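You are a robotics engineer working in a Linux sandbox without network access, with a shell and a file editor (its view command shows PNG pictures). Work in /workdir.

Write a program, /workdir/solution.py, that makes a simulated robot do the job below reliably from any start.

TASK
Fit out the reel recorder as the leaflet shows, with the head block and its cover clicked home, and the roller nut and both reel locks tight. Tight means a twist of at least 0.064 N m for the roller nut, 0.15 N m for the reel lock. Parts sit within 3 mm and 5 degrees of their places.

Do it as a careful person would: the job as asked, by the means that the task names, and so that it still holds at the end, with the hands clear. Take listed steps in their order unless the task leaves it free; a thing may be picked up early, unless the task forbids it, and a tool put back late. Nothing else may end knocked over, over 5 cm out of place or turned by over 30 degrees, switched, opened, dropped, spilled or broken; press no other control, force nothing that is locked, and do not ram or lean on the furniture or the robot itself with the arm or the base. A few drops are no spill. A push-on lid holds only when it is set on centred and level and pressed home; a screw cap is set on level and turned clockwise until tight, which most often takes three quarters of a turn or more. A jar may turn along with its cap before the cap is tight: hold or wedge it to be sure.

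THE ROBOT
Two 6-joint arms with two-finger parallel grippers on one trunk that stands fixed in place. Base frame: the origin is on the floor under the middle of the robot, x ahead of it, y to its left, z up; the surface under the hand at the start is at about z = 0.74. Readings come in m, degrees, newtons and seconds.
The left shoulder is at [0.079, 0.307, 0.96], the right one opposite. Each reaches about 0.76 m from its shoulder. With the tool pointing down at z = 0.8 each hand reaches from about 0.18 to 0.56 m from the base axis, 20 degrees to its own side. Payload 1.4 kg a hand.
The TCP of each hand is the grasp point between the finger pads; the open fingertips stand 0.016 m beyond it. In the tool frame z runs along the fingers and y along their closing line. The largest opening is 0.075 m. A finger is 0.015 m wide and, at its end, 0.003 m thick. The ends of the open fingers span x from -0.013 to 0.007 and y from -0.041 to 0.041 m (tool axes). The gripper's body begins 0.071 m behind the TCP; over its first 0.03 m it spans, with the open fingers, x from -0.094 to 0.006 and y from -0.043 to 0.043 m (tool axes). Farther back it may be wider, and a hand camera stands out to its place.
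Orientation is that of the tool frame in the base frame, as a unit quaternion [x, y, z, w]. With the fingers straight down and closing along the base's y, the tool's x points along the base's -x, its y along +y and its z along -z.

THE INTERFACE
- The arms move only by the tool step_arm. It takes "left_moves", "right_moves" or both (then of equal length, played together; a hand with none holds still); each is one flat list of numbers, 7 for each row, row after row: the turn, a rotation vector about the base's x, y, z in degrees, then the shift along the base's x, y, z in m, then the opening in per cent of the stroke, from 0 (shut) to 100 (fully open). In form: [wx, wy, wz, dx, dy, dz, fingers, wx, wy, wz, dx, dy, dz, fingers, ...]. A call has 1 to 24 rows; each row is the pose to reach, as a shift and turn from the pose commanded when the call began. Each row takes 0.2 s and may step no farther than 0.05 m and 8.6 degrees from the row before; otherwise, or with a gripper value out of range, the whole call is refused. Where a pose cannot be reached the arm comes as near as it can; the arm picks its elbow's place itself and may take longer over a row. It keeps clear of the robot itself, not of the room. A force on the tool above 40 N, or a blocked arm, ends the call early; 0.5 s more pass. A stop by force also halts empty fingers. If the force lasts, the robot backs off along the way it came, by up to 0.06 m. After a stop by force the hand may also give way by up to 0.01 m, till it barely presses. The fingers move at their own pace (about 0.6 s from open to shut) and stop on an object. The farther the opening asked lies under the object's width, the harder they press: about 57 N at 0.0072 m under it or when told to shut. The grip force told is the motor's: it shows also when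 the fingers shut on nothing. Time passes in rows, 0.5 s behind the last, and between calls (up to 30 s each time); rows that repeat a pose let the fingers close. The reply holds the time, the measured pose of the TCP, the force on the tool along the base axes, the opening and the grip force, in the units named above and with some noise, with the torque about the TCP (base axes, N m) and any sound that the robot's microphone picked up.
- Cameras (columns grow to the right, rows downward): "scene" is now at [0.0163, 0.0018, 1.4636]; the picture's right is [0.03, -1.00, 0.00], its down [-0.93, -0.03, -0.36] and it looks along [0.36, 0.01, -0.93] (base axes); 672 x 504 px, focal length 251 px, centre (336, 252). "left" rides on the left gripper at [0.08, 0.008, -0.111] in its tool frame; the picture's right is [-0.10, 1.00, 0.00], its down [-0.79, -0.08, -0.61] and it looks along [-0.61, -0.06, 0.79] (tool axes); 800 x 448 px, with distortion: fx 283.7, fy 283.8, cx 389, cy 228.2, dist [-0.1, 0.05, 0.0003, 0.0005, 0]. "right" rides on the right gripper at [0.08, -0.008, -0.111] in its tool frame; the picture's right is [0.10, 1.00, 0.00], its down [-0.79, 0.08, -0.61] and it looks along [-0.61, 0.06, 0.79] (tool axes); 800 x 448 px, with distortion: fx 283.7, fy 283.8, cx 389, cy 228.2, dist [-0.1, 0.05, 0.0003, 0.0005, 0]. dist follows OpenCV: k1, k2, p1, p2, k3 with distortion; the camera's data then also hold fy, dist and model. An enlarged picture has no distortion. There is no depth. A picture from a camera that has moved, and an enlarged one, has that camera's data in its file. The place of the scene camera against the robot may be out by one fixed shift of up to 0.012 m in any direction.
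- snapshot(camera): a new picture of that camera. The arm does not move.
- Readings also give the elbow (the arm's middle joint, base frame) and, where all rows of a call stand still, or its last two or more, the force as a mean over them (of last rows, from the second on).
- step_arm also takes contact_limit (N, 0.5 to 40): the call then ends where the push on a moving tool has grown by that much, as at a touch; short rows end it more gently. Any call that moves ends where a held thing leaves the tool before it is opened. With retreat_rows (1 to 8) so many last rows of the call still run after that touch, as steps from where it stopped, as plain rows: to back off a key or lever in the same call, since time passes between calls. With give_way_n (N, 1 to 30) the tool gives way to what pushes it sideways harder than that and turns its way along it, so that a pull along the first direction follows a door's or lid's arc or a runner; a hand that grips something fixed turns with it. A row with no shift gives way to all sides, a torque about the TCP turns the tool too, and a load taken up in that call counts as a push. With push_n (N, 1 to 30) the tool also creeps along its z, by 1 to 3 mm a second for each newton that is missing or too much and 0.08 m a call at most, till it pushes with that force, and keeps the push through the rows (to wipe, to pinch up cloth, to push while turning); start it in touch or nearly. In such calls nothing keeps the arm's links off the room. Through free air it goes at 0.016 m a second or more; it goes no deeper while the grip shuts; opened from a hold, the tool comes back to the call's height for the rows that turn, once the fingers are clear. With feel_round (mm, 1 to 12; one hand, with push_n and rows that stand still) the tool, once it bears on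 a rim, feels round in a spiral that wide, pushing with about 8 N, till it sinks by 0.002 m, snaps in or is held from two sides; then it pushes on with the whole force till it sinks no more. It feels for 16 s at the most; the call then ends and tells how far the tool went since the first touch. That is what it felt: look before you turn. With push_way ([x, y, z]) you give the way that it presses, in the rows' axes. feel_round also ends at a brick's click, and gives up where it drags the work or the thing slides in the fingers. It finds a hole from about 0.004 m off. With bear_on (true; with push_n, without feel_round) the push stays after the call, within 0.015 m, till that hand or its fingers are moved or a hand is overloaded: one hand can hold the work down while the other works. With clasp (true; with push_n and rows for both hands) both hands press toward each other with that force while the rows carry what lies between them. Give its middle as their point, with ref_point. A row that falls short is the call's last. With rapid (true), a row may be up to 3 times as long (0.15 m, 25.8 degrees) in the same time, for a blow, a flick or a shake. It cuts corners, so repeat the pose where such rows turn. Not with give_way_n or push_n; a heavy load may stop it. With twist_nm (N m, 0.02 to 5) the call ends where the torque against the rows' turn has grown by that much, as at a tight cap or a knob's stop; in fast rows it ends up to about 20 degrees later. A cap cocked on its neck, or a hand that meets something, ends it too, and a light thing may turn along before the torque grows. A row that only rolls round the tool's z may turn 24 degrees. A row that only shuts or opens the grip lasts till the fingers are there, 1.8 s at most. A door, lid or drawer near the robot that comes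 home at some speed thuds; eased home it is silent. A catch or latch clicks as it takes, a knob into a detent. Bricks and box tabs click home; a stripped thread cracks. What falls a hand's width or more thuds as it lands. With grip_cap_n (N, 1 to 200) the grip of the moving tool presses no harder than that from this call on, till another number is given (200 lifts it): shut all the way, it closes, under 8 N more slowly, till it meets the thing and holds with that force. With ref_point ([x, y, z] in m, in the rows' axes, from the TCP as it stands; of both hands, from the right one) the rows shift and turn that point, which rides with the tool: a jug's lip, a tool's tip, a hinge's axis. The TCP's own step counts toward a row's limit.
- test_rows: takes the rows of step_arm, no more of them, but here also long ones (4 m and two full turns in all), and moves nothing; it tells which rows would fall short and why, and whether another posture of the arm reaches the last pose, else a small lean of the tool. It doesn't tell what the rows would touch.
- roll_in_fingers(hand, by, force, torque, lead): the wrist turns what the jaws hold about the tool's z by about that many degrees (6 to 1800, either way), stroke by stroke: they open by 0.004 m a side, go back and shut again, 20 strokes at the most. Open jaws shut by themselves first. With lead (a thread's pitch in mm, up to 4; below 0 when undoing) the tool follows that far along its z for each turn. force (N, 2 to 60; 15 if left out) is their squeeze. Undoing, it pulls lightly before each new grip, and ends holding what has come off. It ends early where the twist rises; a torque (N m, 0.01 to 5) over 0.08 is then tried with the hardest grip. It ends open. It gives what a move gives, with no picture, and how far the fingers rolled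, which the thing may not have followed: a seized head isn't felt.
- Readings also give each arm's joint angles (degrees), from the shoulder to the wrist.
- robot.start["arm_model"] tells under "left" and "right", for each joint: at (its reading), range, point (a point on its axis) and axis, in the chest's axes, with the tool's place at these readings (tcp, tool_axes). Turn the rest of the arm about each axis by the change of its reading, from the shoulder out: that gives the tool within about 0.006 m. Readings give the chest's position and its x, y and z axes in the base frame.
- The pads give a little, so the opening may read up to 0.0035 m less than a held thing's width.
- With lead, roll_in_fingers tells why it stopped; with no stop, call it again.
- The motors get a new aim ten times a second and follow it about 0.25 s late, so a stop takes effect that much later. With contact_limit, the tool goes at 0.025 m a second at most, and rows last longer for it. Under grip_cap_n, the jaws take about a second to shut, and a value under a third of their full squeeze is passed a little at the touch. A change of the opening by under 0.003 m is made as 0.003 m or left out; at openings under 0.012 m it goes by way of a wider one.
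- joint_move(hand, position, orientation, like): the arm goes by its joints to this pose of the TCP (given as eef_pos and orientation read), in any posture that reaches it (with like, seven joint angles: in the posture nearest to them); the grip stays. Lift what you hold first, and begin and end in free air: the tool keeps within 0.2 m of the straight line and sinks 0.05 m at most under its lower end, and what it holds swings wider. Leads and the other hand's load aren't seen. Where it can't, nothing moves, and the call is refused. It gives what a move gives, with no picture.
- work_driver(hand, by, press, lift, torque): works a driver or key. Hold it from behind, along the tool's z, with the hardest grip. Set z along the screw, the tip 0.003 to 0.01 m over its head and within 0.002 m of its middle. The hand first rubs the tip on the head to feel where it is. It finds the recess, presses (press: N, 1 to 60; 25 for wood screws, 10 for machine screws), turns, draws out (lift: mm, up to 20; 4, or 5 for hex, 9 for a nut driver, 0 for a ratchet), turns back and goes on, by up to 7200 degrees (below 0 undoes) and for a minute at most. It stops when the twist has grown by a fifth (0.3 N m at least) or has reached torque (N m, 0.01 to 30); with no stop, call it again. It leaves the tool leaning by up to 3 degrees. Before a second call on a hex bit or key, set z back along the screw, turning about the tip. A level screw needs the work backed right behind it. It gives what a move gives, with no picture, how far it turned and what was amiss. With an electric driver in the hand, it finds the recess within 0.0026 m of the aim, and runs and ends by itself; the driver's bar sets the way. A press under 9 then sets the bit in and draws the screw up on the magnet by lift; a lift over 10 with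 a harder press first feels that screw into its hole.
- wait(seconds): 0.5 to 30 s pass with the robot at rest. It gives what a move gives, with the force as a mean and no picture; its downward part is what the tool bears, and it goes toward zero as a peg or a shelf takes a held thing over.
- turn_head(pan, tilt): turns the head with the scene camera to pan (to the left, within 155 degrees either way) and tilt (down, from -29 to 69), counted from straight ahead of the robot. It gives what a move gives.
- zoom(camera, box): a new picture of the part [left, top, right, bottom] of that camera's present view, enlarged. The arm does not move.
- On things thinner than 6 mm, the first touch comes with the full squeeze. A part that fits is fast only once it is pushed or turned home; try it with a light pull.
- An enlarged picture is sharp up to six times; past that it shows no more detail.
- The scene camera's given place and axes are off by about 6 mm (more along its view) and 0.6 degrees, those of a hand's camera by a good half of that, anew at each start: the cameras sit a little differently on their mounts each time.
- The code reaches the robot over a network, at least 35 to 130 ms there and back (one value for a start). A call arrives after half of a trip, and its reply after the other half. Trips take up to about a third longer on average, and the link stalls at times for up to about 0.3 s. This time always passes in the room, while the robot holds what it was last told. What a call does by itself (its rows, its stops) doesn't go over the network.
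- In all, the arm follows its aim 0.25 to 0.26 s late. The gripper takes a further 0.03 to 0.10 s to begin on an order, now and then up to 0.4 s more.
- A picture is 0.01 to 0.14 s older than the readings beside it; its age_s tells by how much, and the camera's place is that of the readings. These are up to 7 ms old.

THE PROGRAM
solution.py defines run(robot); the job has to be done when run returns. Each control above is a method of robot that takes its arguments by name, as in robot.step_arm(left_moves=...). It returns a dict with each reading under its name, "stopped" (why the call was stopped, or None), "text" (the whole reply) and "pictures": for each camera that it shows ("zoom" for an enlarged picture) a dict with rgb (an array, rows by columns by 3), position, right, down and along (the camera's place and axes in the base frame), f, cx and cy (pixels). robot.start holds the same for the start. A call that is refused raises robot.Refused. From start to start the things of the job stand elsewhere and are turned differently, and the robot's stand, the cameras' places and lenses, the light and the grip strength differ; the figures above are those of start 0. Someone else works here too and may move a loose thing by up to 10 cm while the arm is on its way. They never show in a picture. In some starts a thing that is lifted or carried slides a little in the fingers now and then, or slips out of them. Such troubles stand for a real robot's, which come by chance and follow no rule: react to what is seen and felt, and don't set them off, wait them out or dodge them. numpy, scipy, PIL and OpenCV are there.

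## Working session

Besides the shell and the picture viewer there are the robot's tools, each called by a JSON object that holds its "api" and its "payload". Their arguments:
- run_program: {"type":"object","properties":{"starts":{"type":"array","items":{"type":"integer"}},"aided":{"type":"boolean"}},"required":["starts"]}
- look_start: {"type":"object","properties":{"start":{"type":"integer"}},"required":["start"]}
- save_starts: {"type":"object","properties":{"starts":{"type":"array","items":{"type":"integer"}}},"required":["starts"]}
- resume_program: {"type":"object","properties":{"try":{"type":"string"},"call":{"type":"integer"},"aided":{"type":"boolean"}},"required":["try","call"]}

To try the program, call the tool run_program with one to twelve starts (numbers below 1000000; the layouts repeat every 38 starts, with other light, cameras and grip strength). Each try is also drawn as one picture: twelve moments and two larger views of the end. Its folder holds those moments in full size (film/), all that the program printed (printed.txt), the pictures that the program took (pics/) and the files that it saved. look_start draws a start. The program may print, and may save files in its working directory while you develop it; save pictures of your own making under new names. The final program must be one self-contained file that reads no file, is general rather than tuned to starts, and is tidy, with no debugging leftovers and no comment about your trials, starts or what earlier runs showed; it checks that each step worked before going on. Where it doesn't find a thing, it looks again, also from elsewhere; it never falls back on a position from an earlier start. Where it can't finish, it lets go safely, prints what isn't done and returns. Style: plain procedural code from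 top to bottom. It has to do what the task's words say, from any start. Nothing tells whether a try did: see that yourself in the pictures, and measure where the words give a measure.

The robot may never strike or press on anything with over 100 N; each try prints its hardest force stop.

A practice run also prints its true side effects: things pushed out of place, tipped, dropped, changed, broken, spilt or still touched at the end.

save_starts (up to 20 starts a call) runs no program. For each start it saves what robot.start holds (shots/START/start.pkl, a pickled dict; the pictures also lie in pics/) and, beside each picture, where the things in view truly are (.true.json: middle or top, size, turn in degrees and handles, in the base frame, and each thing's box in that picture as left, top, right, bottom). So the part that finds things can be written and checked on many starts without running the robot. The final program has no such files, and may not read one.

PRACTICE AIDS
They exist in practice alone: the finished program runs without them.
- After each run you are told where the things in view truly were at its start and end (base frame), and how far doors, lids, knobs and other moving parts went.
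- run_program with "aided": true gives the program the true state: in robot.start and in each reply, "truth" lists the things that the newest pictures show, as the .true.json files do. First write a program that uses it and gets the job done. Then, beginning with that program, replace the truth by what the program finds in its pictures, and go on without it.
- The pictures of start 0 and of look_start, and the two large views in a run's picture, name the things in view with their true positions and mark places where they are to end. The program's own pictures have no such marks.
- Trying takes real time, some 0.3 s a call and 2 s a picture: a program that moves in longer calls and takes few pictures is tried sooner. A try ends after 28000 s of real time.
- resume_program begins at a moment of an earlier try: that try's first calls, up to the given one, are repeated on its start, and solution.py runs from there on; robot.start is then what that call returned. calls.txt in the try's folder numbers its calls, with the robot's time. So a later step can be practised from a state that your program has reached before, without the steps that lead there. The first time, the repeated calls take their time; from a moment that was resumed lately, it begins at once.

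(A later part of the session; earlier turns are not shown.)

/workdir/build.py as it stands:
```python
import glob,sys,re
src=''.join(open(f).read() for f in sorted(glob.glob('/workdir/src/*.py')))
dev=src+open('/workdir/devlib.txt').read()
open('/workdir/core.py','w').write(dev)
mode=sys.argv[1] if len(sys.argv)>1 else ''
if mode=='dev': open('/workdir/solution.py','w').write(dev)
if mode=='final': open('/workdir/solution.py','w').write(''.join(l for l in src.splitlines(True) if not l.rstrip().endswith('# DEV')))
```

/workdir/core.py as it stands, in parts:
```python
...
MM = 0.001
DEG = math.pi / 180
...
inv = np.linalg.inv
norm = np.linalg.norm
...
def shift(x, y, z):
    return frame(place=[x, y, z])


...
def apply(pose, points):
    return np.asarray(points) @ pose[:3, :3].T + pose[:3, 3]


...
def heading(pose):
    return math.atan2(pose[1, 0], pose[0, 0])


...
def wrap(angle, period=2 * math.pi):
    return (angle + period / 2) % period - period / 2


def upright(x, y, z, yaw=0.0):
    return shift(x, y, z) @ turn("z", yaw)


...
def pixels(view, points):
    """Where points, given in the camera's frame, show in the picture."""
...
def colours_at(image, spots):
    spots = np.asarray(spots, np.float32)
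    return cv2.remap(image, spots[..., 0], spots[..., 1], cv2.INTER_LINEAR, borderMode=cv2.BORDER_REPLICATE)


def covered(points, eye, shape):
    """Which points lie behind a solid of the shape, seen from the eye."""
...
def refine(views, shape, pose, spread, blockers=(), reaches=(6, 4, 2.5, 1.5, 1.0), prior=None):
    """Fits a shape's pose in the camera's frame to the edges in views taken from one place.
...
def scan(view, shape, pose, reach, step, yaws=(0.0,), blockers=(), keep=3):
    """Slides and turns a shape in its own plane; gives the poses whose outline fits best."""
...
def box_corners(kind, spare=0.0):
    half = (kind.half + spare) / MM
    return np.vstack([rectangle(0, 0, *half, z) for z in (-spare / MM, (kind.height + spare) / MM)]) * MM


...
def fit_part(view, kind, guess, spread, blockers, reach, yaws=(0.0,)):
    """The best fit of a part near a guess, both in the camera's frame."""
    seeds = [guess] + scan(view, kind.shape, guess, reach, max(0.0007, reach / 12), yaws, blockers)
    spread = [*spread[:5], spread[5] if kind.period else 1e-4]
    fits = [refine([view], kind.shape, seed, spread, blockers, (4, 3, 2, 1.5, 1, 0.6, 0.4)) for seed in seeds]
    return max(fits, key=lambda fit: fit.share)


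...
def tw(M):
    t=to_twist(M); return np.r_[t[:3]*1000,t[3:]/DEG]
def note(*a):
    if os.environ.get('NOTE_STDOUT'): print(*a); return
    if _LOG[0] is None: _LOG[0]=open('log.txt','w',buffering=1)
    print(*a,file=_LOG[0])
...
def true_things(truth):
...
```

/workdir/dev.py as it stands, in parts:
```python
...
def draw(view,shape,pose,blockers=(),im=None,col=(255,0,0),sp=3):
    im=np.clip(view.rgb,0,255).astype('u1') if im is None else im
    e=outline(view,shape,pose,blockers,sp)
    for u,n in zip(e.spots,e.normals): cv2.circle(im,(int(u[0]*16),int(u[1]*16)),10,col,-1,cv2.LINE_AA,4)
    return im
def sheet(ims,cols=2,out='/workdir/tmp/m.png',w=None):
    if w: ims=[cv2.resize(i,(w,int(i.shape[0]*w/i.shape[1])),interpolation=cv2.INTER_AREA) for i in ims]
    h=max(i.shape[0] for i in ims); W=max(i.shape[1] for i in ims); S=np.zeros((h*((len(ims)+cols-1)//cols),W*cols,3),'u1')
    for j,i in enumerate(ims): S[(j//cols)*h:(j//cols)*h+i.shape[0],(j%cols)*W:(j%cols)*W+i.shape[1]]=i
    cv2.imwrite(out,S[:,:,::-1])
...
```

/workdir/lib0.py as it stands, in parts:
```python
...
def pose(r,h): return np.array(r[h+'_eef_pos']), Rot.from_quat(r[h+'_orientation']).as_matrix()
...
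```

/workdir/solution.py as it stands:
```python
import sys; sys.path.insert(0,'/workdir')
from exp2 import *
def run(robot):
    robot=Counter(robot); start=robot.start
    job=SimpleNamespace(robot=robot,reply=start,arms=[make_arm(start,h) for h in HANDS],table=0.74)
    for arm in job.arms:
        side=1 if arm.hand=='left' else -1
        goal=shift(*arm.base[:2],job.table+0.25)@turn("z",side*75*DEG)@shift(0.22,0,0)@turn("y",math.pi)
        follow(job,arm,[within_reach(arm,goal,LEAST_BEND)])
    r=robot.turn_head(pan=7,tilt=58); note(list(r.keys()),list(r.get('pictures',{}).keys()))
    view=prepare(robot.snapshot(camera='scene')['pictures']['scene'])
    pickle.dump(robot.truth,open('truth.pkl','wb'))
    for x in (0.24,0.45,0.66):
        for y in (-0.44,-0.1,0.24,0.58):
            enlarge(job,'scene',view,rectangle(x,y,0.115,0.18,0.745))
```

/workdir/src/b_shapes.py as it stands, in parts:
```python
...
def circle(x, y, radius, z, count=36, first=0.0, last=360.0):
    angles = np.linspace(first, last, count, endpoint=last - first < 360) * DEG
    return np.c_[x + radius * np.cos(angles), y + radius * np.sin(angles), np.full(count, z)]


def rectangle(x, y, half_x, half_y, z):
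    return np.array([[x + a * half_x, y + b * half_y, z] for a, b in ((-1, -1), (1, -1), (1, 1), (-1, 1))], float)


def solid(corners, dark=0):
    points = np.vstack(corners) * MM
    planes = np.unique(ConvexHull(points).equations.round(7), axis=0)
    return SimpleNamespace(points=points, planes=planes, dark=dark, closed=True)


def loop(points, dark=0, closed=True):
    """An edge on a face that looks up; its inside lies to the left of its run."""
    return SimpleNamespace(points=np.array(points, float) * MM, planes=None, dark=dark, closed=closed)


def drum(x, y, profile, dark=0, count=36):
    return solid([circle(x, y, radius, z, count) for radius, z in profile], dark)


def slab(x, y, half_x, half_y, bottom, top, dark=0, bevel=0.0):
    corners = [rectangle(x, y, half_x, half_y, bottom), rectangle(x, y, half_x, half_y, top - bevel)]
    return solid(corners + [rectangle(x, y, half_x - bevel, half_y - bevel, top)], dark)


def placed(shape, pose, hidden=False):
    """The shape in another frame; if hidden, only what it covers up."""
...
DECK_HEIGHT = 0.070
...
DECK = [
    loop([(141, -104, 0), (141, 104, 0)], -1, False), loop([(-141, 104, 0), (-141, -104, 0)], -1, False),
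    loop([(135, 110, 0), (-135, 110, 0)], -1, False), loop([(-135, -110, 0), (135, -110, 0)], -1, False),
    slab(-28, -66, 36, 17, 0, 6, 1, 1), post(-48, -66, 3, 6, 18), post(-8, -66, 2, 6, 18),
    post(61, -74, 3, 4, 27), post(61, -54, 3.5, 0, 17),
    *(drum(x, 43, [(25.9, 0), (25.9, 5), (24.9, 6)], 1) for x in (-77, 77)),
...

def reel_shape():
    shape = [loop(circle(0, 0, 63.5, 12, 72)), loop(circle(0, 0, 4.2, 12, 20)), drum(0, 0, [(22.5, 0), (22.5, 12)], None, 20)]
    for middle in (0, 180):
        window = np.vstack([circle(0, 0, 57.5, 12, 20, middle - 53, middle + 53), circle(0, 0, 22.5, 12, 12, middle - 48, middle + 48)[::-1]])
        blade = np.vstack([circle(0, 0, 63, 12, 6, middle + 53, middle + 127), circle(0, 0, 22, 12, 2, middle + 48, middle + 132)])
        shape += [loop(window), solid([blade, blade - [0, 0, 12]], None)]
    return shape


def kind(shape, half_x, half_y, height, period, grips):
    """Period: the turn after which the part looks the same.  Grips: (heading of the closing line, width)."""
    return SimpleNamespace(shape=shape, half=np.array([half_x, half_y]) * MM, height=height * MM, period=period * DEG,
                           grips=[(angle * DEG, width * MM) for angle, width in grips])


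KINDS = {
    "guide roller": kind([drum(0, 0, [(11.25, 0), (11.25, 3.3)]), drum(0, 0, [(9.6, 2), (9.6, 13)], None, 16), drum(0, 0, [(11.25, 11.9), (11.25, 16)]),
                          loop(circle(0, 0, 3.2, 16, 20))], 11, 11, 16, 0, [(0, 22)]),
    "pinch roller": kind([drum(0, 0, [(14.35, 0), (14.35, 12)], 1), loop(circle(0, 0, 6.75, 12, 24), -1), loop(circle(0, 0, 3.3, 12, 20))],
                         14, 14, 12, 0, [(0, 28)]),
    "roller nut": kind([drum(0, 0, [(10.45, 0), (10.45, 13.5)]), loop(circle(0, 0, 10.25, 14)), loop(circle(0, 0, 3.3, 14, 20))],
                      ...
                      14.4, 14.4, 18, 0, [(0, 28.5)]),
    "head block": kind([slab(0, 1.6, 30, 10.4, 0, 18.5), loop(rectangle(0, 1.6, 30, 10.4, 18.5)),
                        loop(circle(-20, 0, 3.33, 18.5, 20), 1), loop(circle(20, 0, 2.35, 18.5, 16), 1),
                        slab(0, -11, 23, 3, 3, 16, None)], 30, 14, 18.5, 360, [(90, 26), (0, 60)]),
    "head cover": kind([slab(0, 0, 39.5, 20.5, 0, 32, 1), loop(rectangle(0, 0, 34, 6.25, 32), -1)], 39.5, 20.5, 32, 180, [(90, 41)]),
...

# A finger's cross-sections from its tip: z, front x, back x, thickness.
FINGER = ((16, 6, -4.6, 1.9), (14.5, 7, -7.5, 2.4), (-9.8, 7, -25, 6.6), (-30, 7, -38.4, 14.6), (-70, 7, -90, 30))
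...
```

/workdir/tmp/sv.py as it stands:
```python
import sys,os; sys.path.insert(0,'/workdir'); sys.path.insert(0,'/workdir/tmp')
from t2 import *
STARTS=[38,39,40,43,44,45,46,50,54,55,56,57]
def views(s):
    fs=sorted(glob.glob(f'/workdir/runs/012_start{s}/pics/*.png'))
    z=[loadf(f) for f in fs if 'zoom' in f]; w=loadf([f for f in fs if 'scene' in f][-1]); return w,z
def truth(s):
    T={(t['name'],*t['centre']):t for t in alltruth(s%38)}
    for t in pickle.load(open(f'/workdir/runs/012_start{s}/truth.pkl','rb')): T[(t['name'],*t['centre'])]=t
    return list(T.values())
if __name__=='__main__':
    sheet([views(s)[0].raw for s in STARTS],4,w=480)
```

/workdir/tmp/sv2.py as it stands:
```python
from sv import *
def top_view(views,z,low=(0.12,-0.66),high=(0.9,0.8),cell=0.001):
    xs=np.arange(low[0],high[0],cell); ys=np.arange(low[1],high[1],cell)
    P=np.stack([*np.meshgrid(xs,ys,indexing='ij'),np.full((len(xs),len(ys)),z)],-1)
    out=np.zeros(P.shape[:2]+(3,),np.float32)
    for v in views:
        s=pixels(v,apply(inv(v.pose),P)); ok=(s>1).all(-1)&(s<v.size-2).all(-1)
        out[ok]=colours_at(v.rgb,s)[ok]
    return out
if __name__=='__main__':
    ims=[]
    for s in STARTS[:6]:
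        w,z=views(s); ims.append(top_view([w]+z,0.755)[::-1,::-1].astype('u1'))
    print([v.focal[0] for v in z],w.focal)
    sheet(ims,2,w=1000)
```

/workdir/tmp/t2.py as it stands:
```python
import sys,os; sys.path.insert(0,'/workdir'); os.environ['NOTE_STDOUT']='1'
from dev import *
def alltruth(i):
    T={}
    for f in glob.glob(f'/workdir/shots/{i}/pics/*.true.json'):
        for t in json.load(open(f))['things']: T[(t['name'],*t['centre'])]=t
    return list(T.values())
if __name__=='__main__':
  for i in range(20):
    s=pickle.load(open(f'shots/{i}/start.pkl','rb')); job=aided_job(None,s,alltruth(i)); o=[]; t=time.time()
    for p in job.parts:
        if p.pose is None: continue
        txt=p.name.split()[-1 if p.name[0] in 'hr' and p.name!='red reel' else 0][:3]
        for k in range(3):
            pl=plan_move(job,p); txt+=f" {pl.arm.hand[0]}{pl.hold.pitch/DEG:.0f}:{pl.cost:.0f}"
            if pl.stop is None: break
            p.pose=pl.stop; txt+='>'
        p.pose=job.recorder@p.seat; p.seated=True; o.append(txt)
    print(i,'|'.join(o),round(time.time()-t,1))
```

View /workdir/tmp/m.png

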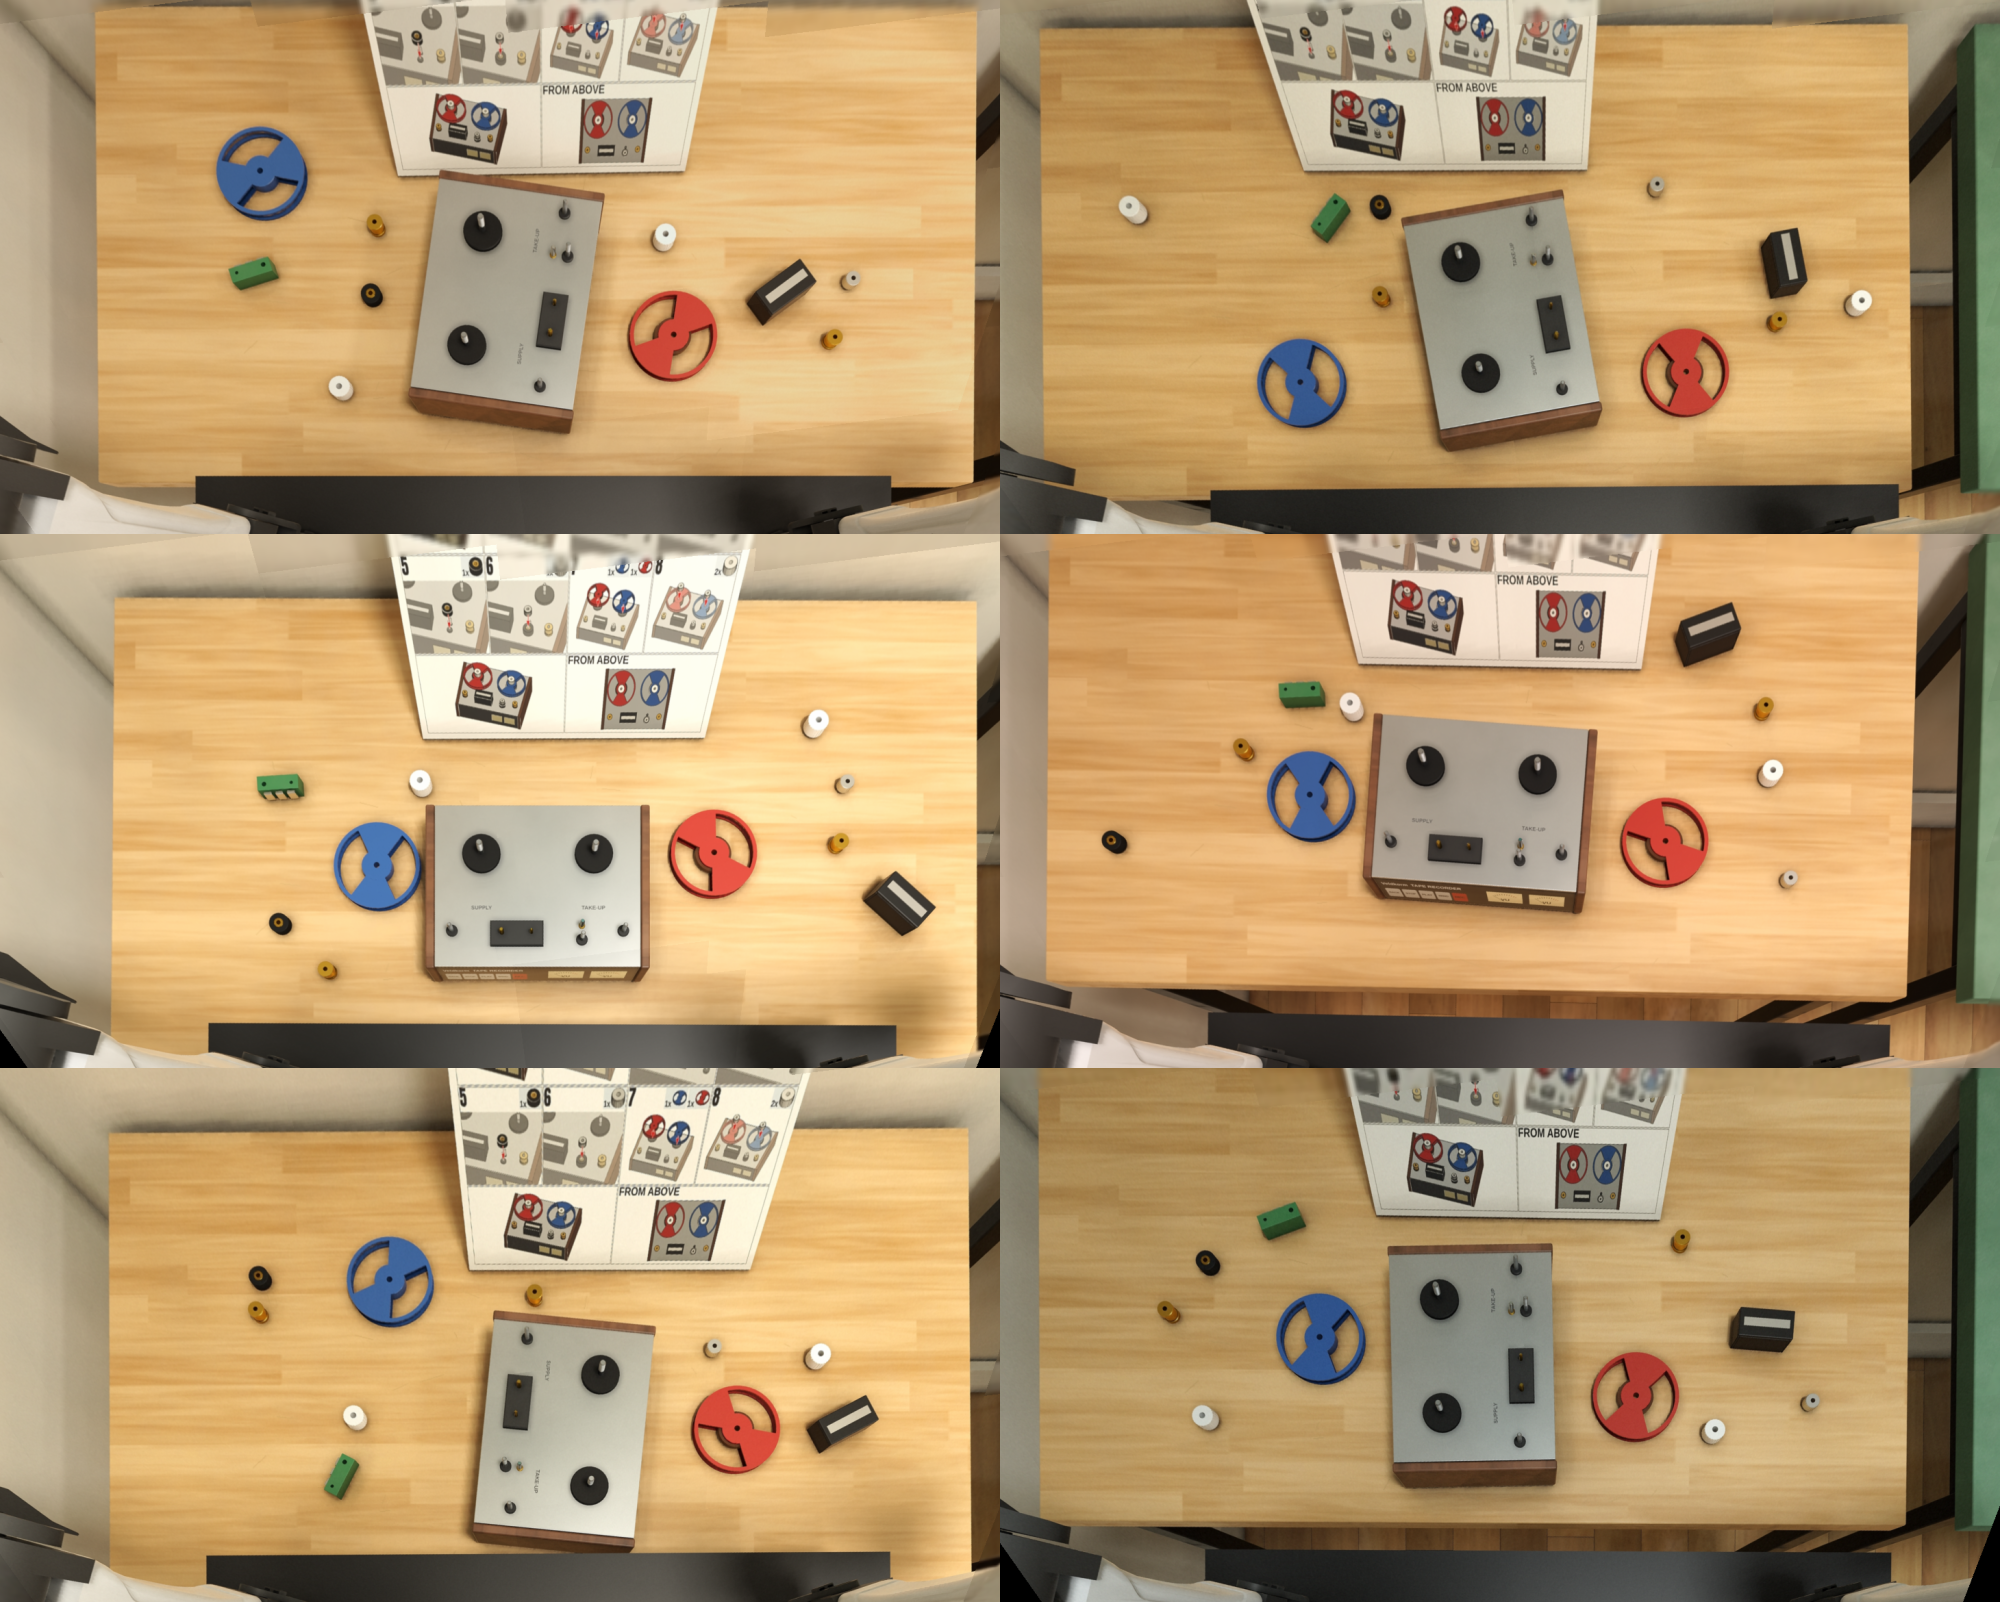

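```bash
cd /workdir/tmp && cat > sv3.py <<'E'
from sv2 import *
import collections
S=collections.defaultdict(list)
for s in STARTS:
    w,z=views(s); T=truth(s)
    top=top_view([w]+z,0.755,(0.2,-0.5),(0.75,0.65),0.004); tab=np.median(top.reshape(-1,3),0)
    rec=[t for t in T if t['name']=='reel recorder'][0]; R=upright(*rec['centre'][:2],0.81,rec['yaw']*DEG)
    def best(p):
        return min(z,key=lambda v:np.abs(pixels(v,apply(inv(v.pose),p))/v.size-0.5).max())
    v=best(R[:3,3]); f=refine([w],DECK,inv(w.pose)@R,[.02]*3+[.01,.01,.05],(),(10,8,6,4,2.5,1.5,1))
    corr=(w.pose@f.pose)@inv(R)
    print(s,'table',tab,'deck',round(f.share,2),tw(inv(R)@w.pose@f.pose))
    for n,p in (('deck',(0,0,0)),('turntable',(-77,28,6)),('plate',(-28,-76,6)),('wood',(147,0,0))):
        S[n].append(np.log(colours_at(w.rgb,pixels(w,apply(f.pose,np.array([[p]])*MM)))[0,0]/tab))
    for n,P in true_things(T):
        k=KINDS[n]; v=best(P[:3,3]); f=fit_part(v,k,inv(v.pose)@P,[.01,.01,.002,.01,.01,.05],(),0.025,np.arange(-6,7,3)*DEG if k.period else (0,))
        r={'guide roller':7,'pinch roller':10.5,'roller nut':7,'reel lock':9,'red reel':15,'blue reel':15,'head block':7,'head cover':12}[n]
        c=np.median(colours_at(v.rgb,pixels(v,apply(f.pose,circle(0,0,r,k.height/MM)[None]*MM)))[0],0)
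        S[n].append(np.log(c/tab)); S['~'+n].append(np.r_[f.share,tw(inv(P)@v.pose@f.pose)[5],((v.pose@f.pose)-P)[:3,3]*1000])
for n,a in S.items():
    a=np.array(a)
    if n[0]=='~': print(n,'share',np.sort(a[:,0])[:6],'maxerr',np.abs(a[:,1:]).max(0)); continue
    F=np.c_[a.mean(1),a[:,0]-a[:,1],a[:,2]-a[:,1]]; print(n,F.mean(0),F.std(0),F.min(0),F.max(0))
E
time python3 sv3.py
```

```text
38 table [210.79 168.25 112.23] deck 1.0 [16.63  9.16  4.55  0.04 -0.05 -0.09]
39 table [201.71 160.69 100.91] deck 0.97 [ 2.17 -6.53 -3.87  0.03 -0.02  0.17]
40 table [238.39 196.3  134.9 ] deck 0.88 [  5.54   2.01 -11.58   0.03   0.03  -0.05]
43 table [223.85 171.73 115.46] deck 0.91 [  4.54  12.34 -10.05   0.23   0.01  -1.31]
44 table [220.61 177.73 112.67] deck 0.99 [ -7.27  -2.   -10.84   0.02  -0.22   0.37]
45 table [183.37 151.06 102.15] deck 0.98 [11.94 -1.39 -5.89  0.1  -0.33  0.12]
46 table [221.5  168.94 114.73] deck 0.99 [-2.19 13.29 -1.06  0.08  0.1   0.47]
50 table [185.07 149.08 105.35] deck 0.89 [-12.44   3.14   8.23   0.23   0.14  -0.46]
54 table [170.12 136.82  87.55] deck 0.89 [-4.26  0.26 -5.26 -0.08 -0.05 -0.44]
55 table [201.7  163.87 114.48] deck 0.95 [ 2.47  1.   -7.58  0.03  0.   -0.75]
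56 table [200.47 164.4  113.93] deck 0.9 [-9.67 -1.13 -9.77  0.21  0.1   0.14]
57 table [211.37 164.69 107.71] deck 0.88 [ 1.46  4.99 -2.86  0.19 -0.03  0.31]
deck [-0.05 -0.2   0.31] [0.04 0.01 0.03] [-0.11 -0.23  0.27] [ 0.01 -0.18  0.35]
turntable [-1.69 -0.18  0.31] [0.09 0.03 0.04] [-1.86 -0.21  0.25] [-1.55 -0.12  0.39]
plate [-1.13 -0.19  0.32] [0.07 0.03 0.03] [-1.24 -0.23  0.26] [-1.   -0.15  0.36]
wood [-0.61  0.16  0.04] [0.04 0.03 0.04] [-0.68  0.12 -0.03] [-0.53  0.21  0.13]
guide roller [-0.61  0.11 -0.96] [0.12 0.04 0.06] [-0.85  0.04 -1.14] [-0.34  0.26 -0.79]
~guide roller share [0.64 0.82 0.82 0.86 0.86 0.87] maxerr [ 0.   21.69 23.27  0.38]
pinch roller [-1.77 -0.16  0.28] [0.07 0.03 0.03] [-1.87 -0.2   0.22] [-1.62 -0.11  0.34]
~pinch roller share [0.99 1.   1.   1.   1.   1.  ] maxerr [ 0.   20.4  25.99  0.82]
red reel [-0.56  0.89  0.19] [0.03 0.04 0.03] [-0.63  0.83  0.15] [-0.5   0.95  0.24]
~red reel share [0.94 0.94 0.95 0.95 0.96 0.96] maxerr [ 3.47 16.66 12.66  5.  ]
blue reel [-0.51 -0.7   0.87] [0.03 0.03 0.05] [-0.55 -0.75  0.79] [-0.46 -0.65  0.94]
~blue reel share [0.72 0.95 0.95 0.95 0.95 0.96] maxerr [ 3.26 21.74 18.05  7.17]
head block [-0.62 -0.78 -0.15] [0.04 0.04 0.02] [-0.71 -0.83 -0.17] [-0.55 -0.72 -0.1 ]
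~head block share [0.68 0.87 0.91 0.99 0.99 0.99] maxerr [ 1.78 21.16 20.5   1.68]
head cover [-1.25 -0.14  0.27] [0.11 0.03 0.04] [-1.37 -0.21  0.22] [-1.05 -0.1   0.35]
~head cover share [0.68 0.71 0.73 0.85 0.89 0.9 ] maxerr [ 1.21 21.04 13.43  2.69]
roller nut [ 0.12 -0.17  0.29] [0.07 0.02 0.03] [-0.   -0.19  0.25] [ 0.28 -0.13  0.32]
~roller nut share [0.92 0.94 0.95 0.95 0.95 0.95] maxerr [ 0.   20.99 13.73  0.3 ]
reel lock [ 0.37 -0.21  0.35] [0.05 0.02 0.03] [ 0.29 -0.26  0.3 ] [ 0.49 -0.17  0.44]
~reel lock share [0.82 0.84 0.85 0.85 0.86 0.9 ] maxerr [ 0.   22.16 27.92  0.72]
real	0m20.078s
user	0m20.123s
sys	0m0.128s
```

```bash
cd /workdir && python3 - <<'E'
import re
s=open('src/b_shapes.py').read()
s=s.replace('''def reel_shape():
    shape = [loop(circle(0, 0, 63.5, 12, 72)), loop(circle(0, 0, 4.2, 12, 20)), drum(0, 0, [(22.5, 0), (22.5, 12)], None, 20)]
    for middle in (0, 180):
        window = np.vstack([circle(0, 0, 57.5, 12, 20, middle - 53, middle + 53), circle(0, 0, 22.5, 12, 12, middle - 48, middle + 48)[::-1]])
        blade = np.vstack([circle(0, 0, 63, 12, 6, middle + 53, middle + 127), circle(0, 0, 22, 12, 2, middle + 48, middle + 132)])''','''LEAFLET = [loop([(-210, 0, 2), (210, 0, 2), (210, 134, 265), (-210, 134, 265)], -1)]


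def reel_shape():
    shape = [loop(circle(0, 0, 64.2, 12, 72)), loop(circle(0, 0, 4.25, 12, 20)), drum(0, 0, [(22.7, 0), (22.7, 12)], None, 20)]
    for middle in (0, 180):
        window = np.vstack([circle(0, 0, 58.1, 12, 20, middle - 53, middle + 53), circle(0, 0, 22.7, 12, 12, middle - 48, middle + 48)[::-1]])
        blade = np.vstack([circle(0, 0, 63.7, 12, 6, middle + 53, middle + 127), circle(0, 0, 22, 12, 2, middle + 48, middle + 132)])''')
s=s.replace('slab(0, 1.6, 30, 10.4, 0, 18.5), loop(rectangle(0, 1.6, 30, 10.4, 18.5))','slab(0, 1.6, 30, 10.4, 0, 19), loop(rectangle(0, 1.6, 30, 10.4, 19))').replace('3.33, 18.5','3.33, 19').replace('2.35, 18.5','2.35, 19').replace('30, 14, 18.5, 360','30, 14, 19, 360')
s=s.replace('''# A finger's cross-sections''','''# Colours against the table's, as logarithms: lightness, red over green, blue over green; then where on the top they show (mm).
TABLE_COLOUR, TURNTABLE_COLOUR = (0, 0, 0), (-1.65, -0.18, 0.31)
FACES = {"guide roller": ((-0.6, 0.1, -0.9), 7.5), "pinch roller": ((-1.7, -0.16, 0.28), 10.5), "roller nut": ((0.1, -0.17, 0.29), 7),
         "reel lock": ((0.36, -0.21, 0.35), 9.5), "head block": ((-0.6, -0.77, -0.15), 7.5), "head cover": ((-1.3, -0.14, 0.27), 16),
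         "red reel": ((-0.55, 0.87, 0.19), 15), "blue reel": ((-0.5, -0.7, 0.87), 15)}

# A finger's cross-sections''')
open('src/b_shapes.py','w').write(s)
E
cat > src/h_survey.py <<'E'


# ---------------------------------------------------------------- finding things on the table

def likeness(colours, table, colour):
    """How well colours match one that is given against the table's."""
    ratio = np.log((colours + 2) / (table + 2))
    tints = np.stack([ratio.mean(-1), ratio[..., 0] - ratio[..., 1], ratio[..., 2] - ratio[..., 1]], -1)
    return np.exp(-0.5 * (((tints - colour) / (np.array([0.3, 0.1, 0.1]) + 0.17 * np.abs(colour))) ** 2).sum(-1))


def furniture(job):
    """What hides parts of the table."""
    card = LEAFLET[0].points / MM
    return (placed([slab(0, 0, 153, 111, -70, 1)], job.recorder, True)
            + placed([solid([card - [0, 3, 0], card + [0, 8, 0]])], job.leaflet, True))


def top_view(job, views, cell=0.002):
    """The table from straight above, pieced together from views taken at one place."""
    ticks = np.meshgrid(np.arange(0.12, 0.9, cell), np.arange(-0.7, 0.84, cell), indexing="ij")
    points = np.stack([*ticks, np.full(ticks[0].shape, job.table + 0.016)], -1)
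    seen = apply(inv(views[0].pose), points).astype(np.float32)
    rgb, shown = np.zeros(points.shape, np.float32), np.zeros(ticks[0].shape, bool)
    for view in views:
        spots = pixels(view, seen)
        inside = (spots > 1).all(-1) & (spots < view.size - 2).all(-1) & (norm(seen[..., :2], axis=-1) < 2 * seen[..., 2])
        rgb[inside], shown = colours_at(view.rgb, spots)[inside], shown | inside
    wood = rgb[shown & (rgb[..., 0] > 1.4 * rgb[..., 2]) & (rgb[..., 1] > 1.15 * rgb[..., 2]) & (rgb[..., 0] > 90)]
    table = np.median(wood if len(wood) else rgb.reshape(-1, 3), 0)
    return SimpleNamespace(views=views, eye=views[0].pose[:3, 3], points=points, rgb=rgb, shown=shown, cell=cell, table=table)


def patches(top, colour, radius, height, count, weight=1.0):
    """The places at this height where patches of this colour and size show best."""
    match = (likeness(top.rgb, top.table, colour) * top.shown).astype(np.float32)
    sigma = radius / top.cell
    score = (cv2.GaussianBlur(match, (0, 0), 0.6 * sigma) - cv2.GaussianBlur(match, (0, 0), 1.2 * sigma)) * weight
    reach = np.ones((2 * int(sigma) + 1,) * 2, np.uint8)
    peaks = np.flatnonzero((score >= cv2.dilate(score.astype(np.float32), reach) - 1e-7) & (score > 0.03))
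    rays = top.points.reshape(-1, 3)[peaks[np.argsort(-score.ravel()[peaks])[:count]]] - top.eye
    return top.eye + rays * ((height - top.eye[2]) / rays[:, 2:])


def sharpest(views, points):
    """The most enlarged view that holds all these points; else the first."""
    spots = [pixels(view, apply(inv(view.pose), points)) for view in views]
    whole = [view for view, own in zip(views, spots) if (own > 0).all() and (own < view.size).all()]
    return max(whole or views[:1], key=lambda view: view.focal[0])


def find_recorder(job, top):
    """Fits the deck to each pair of dark discs that could be its turntables."""
    view, best = top.views[0], None
    for supply, take_up in itertools.permutations(patches(top, TURNTABLE_COLOUR, 0.028, job.table + DECK_HEIGHT + 0.006, 14), 2):
        across = take_up - supply
        if abs(norm(across) - 0.154) < 0.012:
            guess = upright(*(supply + take_up)[:2] / 2, job.table + DECK_HEIGHT, math.atan2(across[1], across[0])) @ shift(0, -0.043, 0)
            fit = refine([view], DECK, inv(view.pose) @ guess, [0.01, 0.01, 0.008, 0.01, 0.01, 0.05], (), (6, 4, 3, 2.5, 2, 1.5, 1))
            if fit.share > 0.65 and (best is None or fit.share > best.share):
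                best = fit
    return best and view.pose @ best.pose


def find_leaflet(job, view):
    """The card that leans behind the recorder: the middle of its lower edge."""
    guess = inv(view.pose) @ upright(job.recorder[0, 3] + 0.24, job.recorder[1, 3], job.table, -90 * DEG)
    blockers = placed([slab(0, 0, 153, 111, -70, 1)], inv(view.pose) @ job.recorder, True)
    seeds = scan(view, LEAFLET, guess, 0.24, 0.008, np.arange(-12, 13, 3) * DEG, keep=6)
    fits = [refine([view], LEAFLET, seed, [0.02, 0.02, 0.003, 0.01, 0.005, 0.06], blockers, (6, 4, 3, 2, 1.5)) for seed in seeds]
    best = max(fits, key=lambda fit: fit.share)
    note("leaflet", [round(fit.share, 2) for fit in fits])  # DEV
    pose = view.pose @ best.pose
    return upright(*pose[:2, 3], job.table, heading(pose)) if best.share > 0.5 else None


def find_parts(job, top, name, blockers=(), near=None):
    """The parts of one kind that lie on the table, the surest first, as (sureness, pose)."""
    kind, (colour, ring) = KINDS[name], FACES[name]
    radius, into = math.sqrt(kind.half.prod()), inv(top.views[0].pose)
    blockers = placed(furniture(job), into, True) + list(blockers)
    bare = (likeness(top.rgb, top.table, TABLE_COLOUR) > 0.2).astype(np.float32)
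    weight = cv2.GaussianBlur(bare, (0, 0), (radius + 0.01) / top.cell)
    if near is not None:
        weight = weight * (norm(top.points[..., :2] - near[:2], axis=-1) < 0.16)
    places = patches(top, colour, radius, job.table + kind.height, 12, weight)
    found = []
    for place in places[~covered(apply(into, places), np.zeros(3), blockers)][:5]:
        guess = upright(*place[:2], job.table)
        view = sharpest(top.views, apply(guess, box_corners(kind, 0.012)))
        yaws = np.arange(0, kind.period or 1e-9, 6 * DEG)
        fit = fit_part(view, kind, into @ guess, [0.01, 0.01, 0.004, 0.01, 0.01, 0.06], blockers, 0.004 + radius / 2, yaws)
        face = colours_at(view.rgb, pixels(view, apply(fit.pose, circle(0, 0, ring, kind.height / MM)[None] * MM)))
        match = float(np.median(likeness(face, top.table, colour)))
        note("   cand", name, place * 1000, round(fit.share, 2), fit.count, round(match, 2))  # DEV
        pose = view.pose @ fit.pose
        ray = pose[:3, 3] - top.eye
        place = top.eye + ray * (job.table - top.eye[2]) / ray[2]
        found.append((fit.share * match ** 0.25 * min(1, fit.count / 25), upright(*place, heading(pose))))
    return sorted(found, key=lambda each: -each[0])
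E
python3 build.py && cd tmp && cat > sv4.py <<'E'
from sv import *
import core
def test(s,verbose):
    core.note=print if verbose else lambda *a:None
    w,z=views(s); T=truth(s); t0=time.time()
    job=SimpleNamespace(table=0.74); top=top_view(job,[w]+z)
    rec=[t for t in T if t['name']=='reel recorder'][0]; R=upright(*rec['centre'][:2],0.81,rec['yaw']*DEG)
    job.recorder=find_recorder(job,top); job.leaflet=find_leaflet(job,w)
    print(s,'rec',tw(inv(R)@job.recorder),'leaflet',tw(job.leaflet)[[0,1,5]],round(time.time()-t0,1))
    off=(job.recorder-R)[:2,3]; TT=true_things(T); o=[]
    for n in KINDS:
        F=find_parts(job,top,n); txt=n[-6:]
        for sc,P in F:
            d=[(norm((P-Q)[:2,3]-off),wrap(heading(P)-heading(Q),KINDS[n].period or 1e-9)) for m,Q in TT if m==n]
            e,a=min(d) if d else (9,0)
            txt+=f' {sc:.2f}'+(f'[{e*1e3:.0f},{a/DEG:.0f}]' if e<0.03 else '')
        o.append(txt)
    print('  ',' | '.join(o),round(time.time()-t0,1))
    im=draw(w,LEAFLET,inv(w.pose)@job.leaflet); return draw(w,DECK,inv(w.pose)@job.recorder,im=im)
if __name__=='__main__':
    S=[int(a) for a in sys.argv[1:]]
    sheet([test(s,bool(S)) for s in S or STARTS],4,w=500)
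E
python3 sv4.py
```

```text
38 rec [16.9   9.24  4.01  0.06 -0.09 -0.09] leaflet [654.18   8.85 -89.02] 1.5
   roller 0.95[4,0] 0.88[5,-0] 0.05 | roller 0.99[3,0] 0.28 0.17 0.13 0.05 | er nut 0.95[5,-0] 0.56 0.52 0.38 0.05 | l lock 0.86[5,0] 0.83[2,0] 0.47 0.24 0.05 |  block 0.97[5,1] |  cover 0.97[4,1] 0.30 0.25 0.19 0.04 | d reel 0.96[2,-2] | e reel 0.69[7,-2] 8.9
39 rec [ 1.86 -6.55 -3.29  0.02  0.02  0.15] leaflet [661.42 150.55 -89.81] 1.4
   roller 0.86[3,0] 0.86[3,0] 0.02 | roller 0.90[4,-0] 0.45 0.30 0.24 0.22 | er nut 0.98[4,0] 0.45 0.38 0.32 0.07 | l lock 0.94[6,-0] 0.90[4,0] 0.63 0.40 0.26 |  block 0.93[4,1] |  cover 0.72[3,0] 0.68[3,1] 0.27 0.23 0.11 | d reel 0.71[4,3] | e reel 0.83[6,-3] 8.4
40 rec [  5.58   1.62 -10.71   0.01   0.03  -0.06] leaflet [622.49 -24.35 -89.79] 1.4
   roller 0.90[7,0] 0.88[3,0] 0.02 | roller 0.99[4,0] 0.37 0.24 0.17 0.03 | er nut 0.97[8,0] 0.45 0.42 0.42 0.06 | l lock 0.95[6,0] 0.94[9,0] 0.44 0.42 0.16 |  block 0.98[6,-1] |  cover 0.71[6,-0] 0.38 0.26 0.20 0.07 | d reel 0.76[10,4] | e reel 0.95[5,2] 8.4
43 rec [ 4.7  11.49 -8.66  0.21 -0.05 -1.4 ] leaflet [718.15  70.58 -91.07] 1.6
   roller 0.95[10,0] 0.88[6,0] 0.06 | roller 0.99[9,-0] 0.37 0.28 0.22 0.19 | er nut 0.95[12,0] 0.48 0.43 0.37 0.18 | l lock 0.96[10,-0] 0.95[5,0] 0.60 0.39 0.21 |  block 0.96[6,-2] |  cover 0.99[9,-0] 0.48 0.27 0.04 0.04 | d reel 0.95[8,1] | e reel 0.95[5,-4] 9.3
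44 rec [-6.79 -1.99 -9.82  0.03 -0.3   0.39] leaflet [625.18 -93.13 -89.99] 1.5
   roller 0.92[8,-0] 0.85[10,-0] 0.01 | roller 0.99[11,0] 0.29 0.28 0.27 0.17 | er nut 0.97[7,0] 0.49 0.38 0.36 0.07 | l lock 0.91[6,-0] 0.90[7,0] 0.52 0.18 0.06 |  block 0.97[7,-0] |  cover 0.85[5,1] 0.36 0.24 0.24 0.06 | d reel 0.67[9,0] | e reel 0.97[9,2] 8.5
45 rec [11.58 -1.46 -5.35  0.07 -0.28  0.12] leaflet [693.15  42.7  -90.78] 1.4
   roller 0.96[5,-0] 0.93[1,0] 0.02 | roller 0.92[1,-0] 0.43 0.41 0.31 0.31 | er nut 0.92[7,-0] 0.71 0.46 0.41 0.38 | l lock 0.96[5,-0] 0.93[0,0] 0.56 0.19 0.04 |  block 0.95[1,-0] |  cover 0.95[5,-0] 0.30 0.24 0.07 0.07 | d reel 0.92[4,-3] | e reel 0.96[1,-3] 9.1
46 rec [-2.19 13.27 -1.    0.08  0.1   0.48] leaflet [563.69 141.72 -89.98] 1.5
   roller 0.90[12,-0] 0.81[5,0] 0.04 | roller 1.00[11,-0] 0.22 0.16 0.15 0.15 | er nut 0.96[8,0] 0.42 0.41 0.40 0.39 | l lock 0.93[7,0] 0.87[11,-0] 0.50 0.19 0.06 |  block 0.98[4,0] |  cover 0.85[5,1] 0.31 0.29 0.22 0.05 | d reel 0.72[4,6] | e reel 0.81[7,3] 8.8
50 rec [-12.48   3.33   7.76   0.25   0.17  -0.48] leaflet [658.93 200.47 -89.66] 1.4
   roller 0.92[19,-0] 0.92[8,-0] 0.02 | roller 0.97[16,0] 0.36 0.31 0.23 0.17 | er nut 0.96[9,-0] 0.48 0.39 0.39 0.05 | l lock 0.87[5,0] 0.83[20,-0] 0.51 0.30 0.25 |  block 0.96[9,-0] |  cover 0.88[7,0] 0.27 0.24 0.18 0.06 | d reel 0.67[7,2] | e reel 0.96[10,3] 8.3
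54 rec [-4.24  0.13 -5.01 -0.09 -0.04 -0.43] leaflet [606.23 117.42 -89.41] 1.5
   roller 0.95[3,-0] 0.87[2,-0] 0.03 | roller 0.94[6,0] 0.38 0.30 0.21 0.18 | er nut 0.91[1,0] 0.42 0.41 0.38 0.37 | l lock 0.96[2,-0] 0.86[2,-0] 0.45 0.30 0.26 |  block 0.90[6,-180] |  cover 0.79[2,1] 0.37 0.30 0.27 0.05 | d reel 0.74[4,3] | e reel 0.95[2,3] 8.9
55 rec [ 1.88  0.64 -6.38 -0.04  0.12 -0.79] leaflet [628.54 155.52 -92.44] 1.5
   roller 0.94[3,0] 0.89[6,0] 0.04 | roller 0.98[4,0] 0.28 0.25 0.22 0.18 | er nut 0.95[7,0] 0.46 0.46 0.43 0.04 | l lock 1.00[6,0] 0.99[6,-0] 0.43 0.40 0.20 |  block 0.98[4,-0] |  cover 0.68[6,-1] 0.32 0.25 0.18 0.08 | d reel 0.76[7,-1] | e reel 0.74[5,-2] 8.4
56 rec [-9.74 -2.06 -8.5   0.14  0.14  0.18] leaflet [646.58  17.75 -90.5 ] 1.6
   roller 0.90[7,0] 0.87[6,0] 0.04 | roller 0.98[11,0] 0.45 0.26 0.19 0.04 | er nut 0.87[5,0] 0.44 0.43 0.39 0.06 | l lock 0.97[6,0] 0.94[5,0] 0.42 0.21 0.04 |  block 0.98[6,-0] |  cover 0.71[9,0] 0.32 0.29 0.11 0.07 | d reel 0.70[9,6] | e reel 0.96[5,3] 8.6
57 rec [ 1.6   4.67 -2.2   0.18 -0.07  0.33] leaflet [667.27 190.8  -87.61] 1.6
   roller 0.85[3,-0] 0.81[3,-0] 0.03 | roller 0.97[2,0] 0.26 0.25 0.17 0.13 | er nut 0.97[2,-0] 0.39 0.38 0.36 0.03 | l lock 0.98[3,-0] 0.94[3,0] 0.60 0.58 0.24 |  block 0.95[1,-0] |  cover 0.98[2,-0] 0.24 0.23 0.10 0.06 | d reel 0.78[2,1] | e reel 0.69[4,4] 8.8
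```

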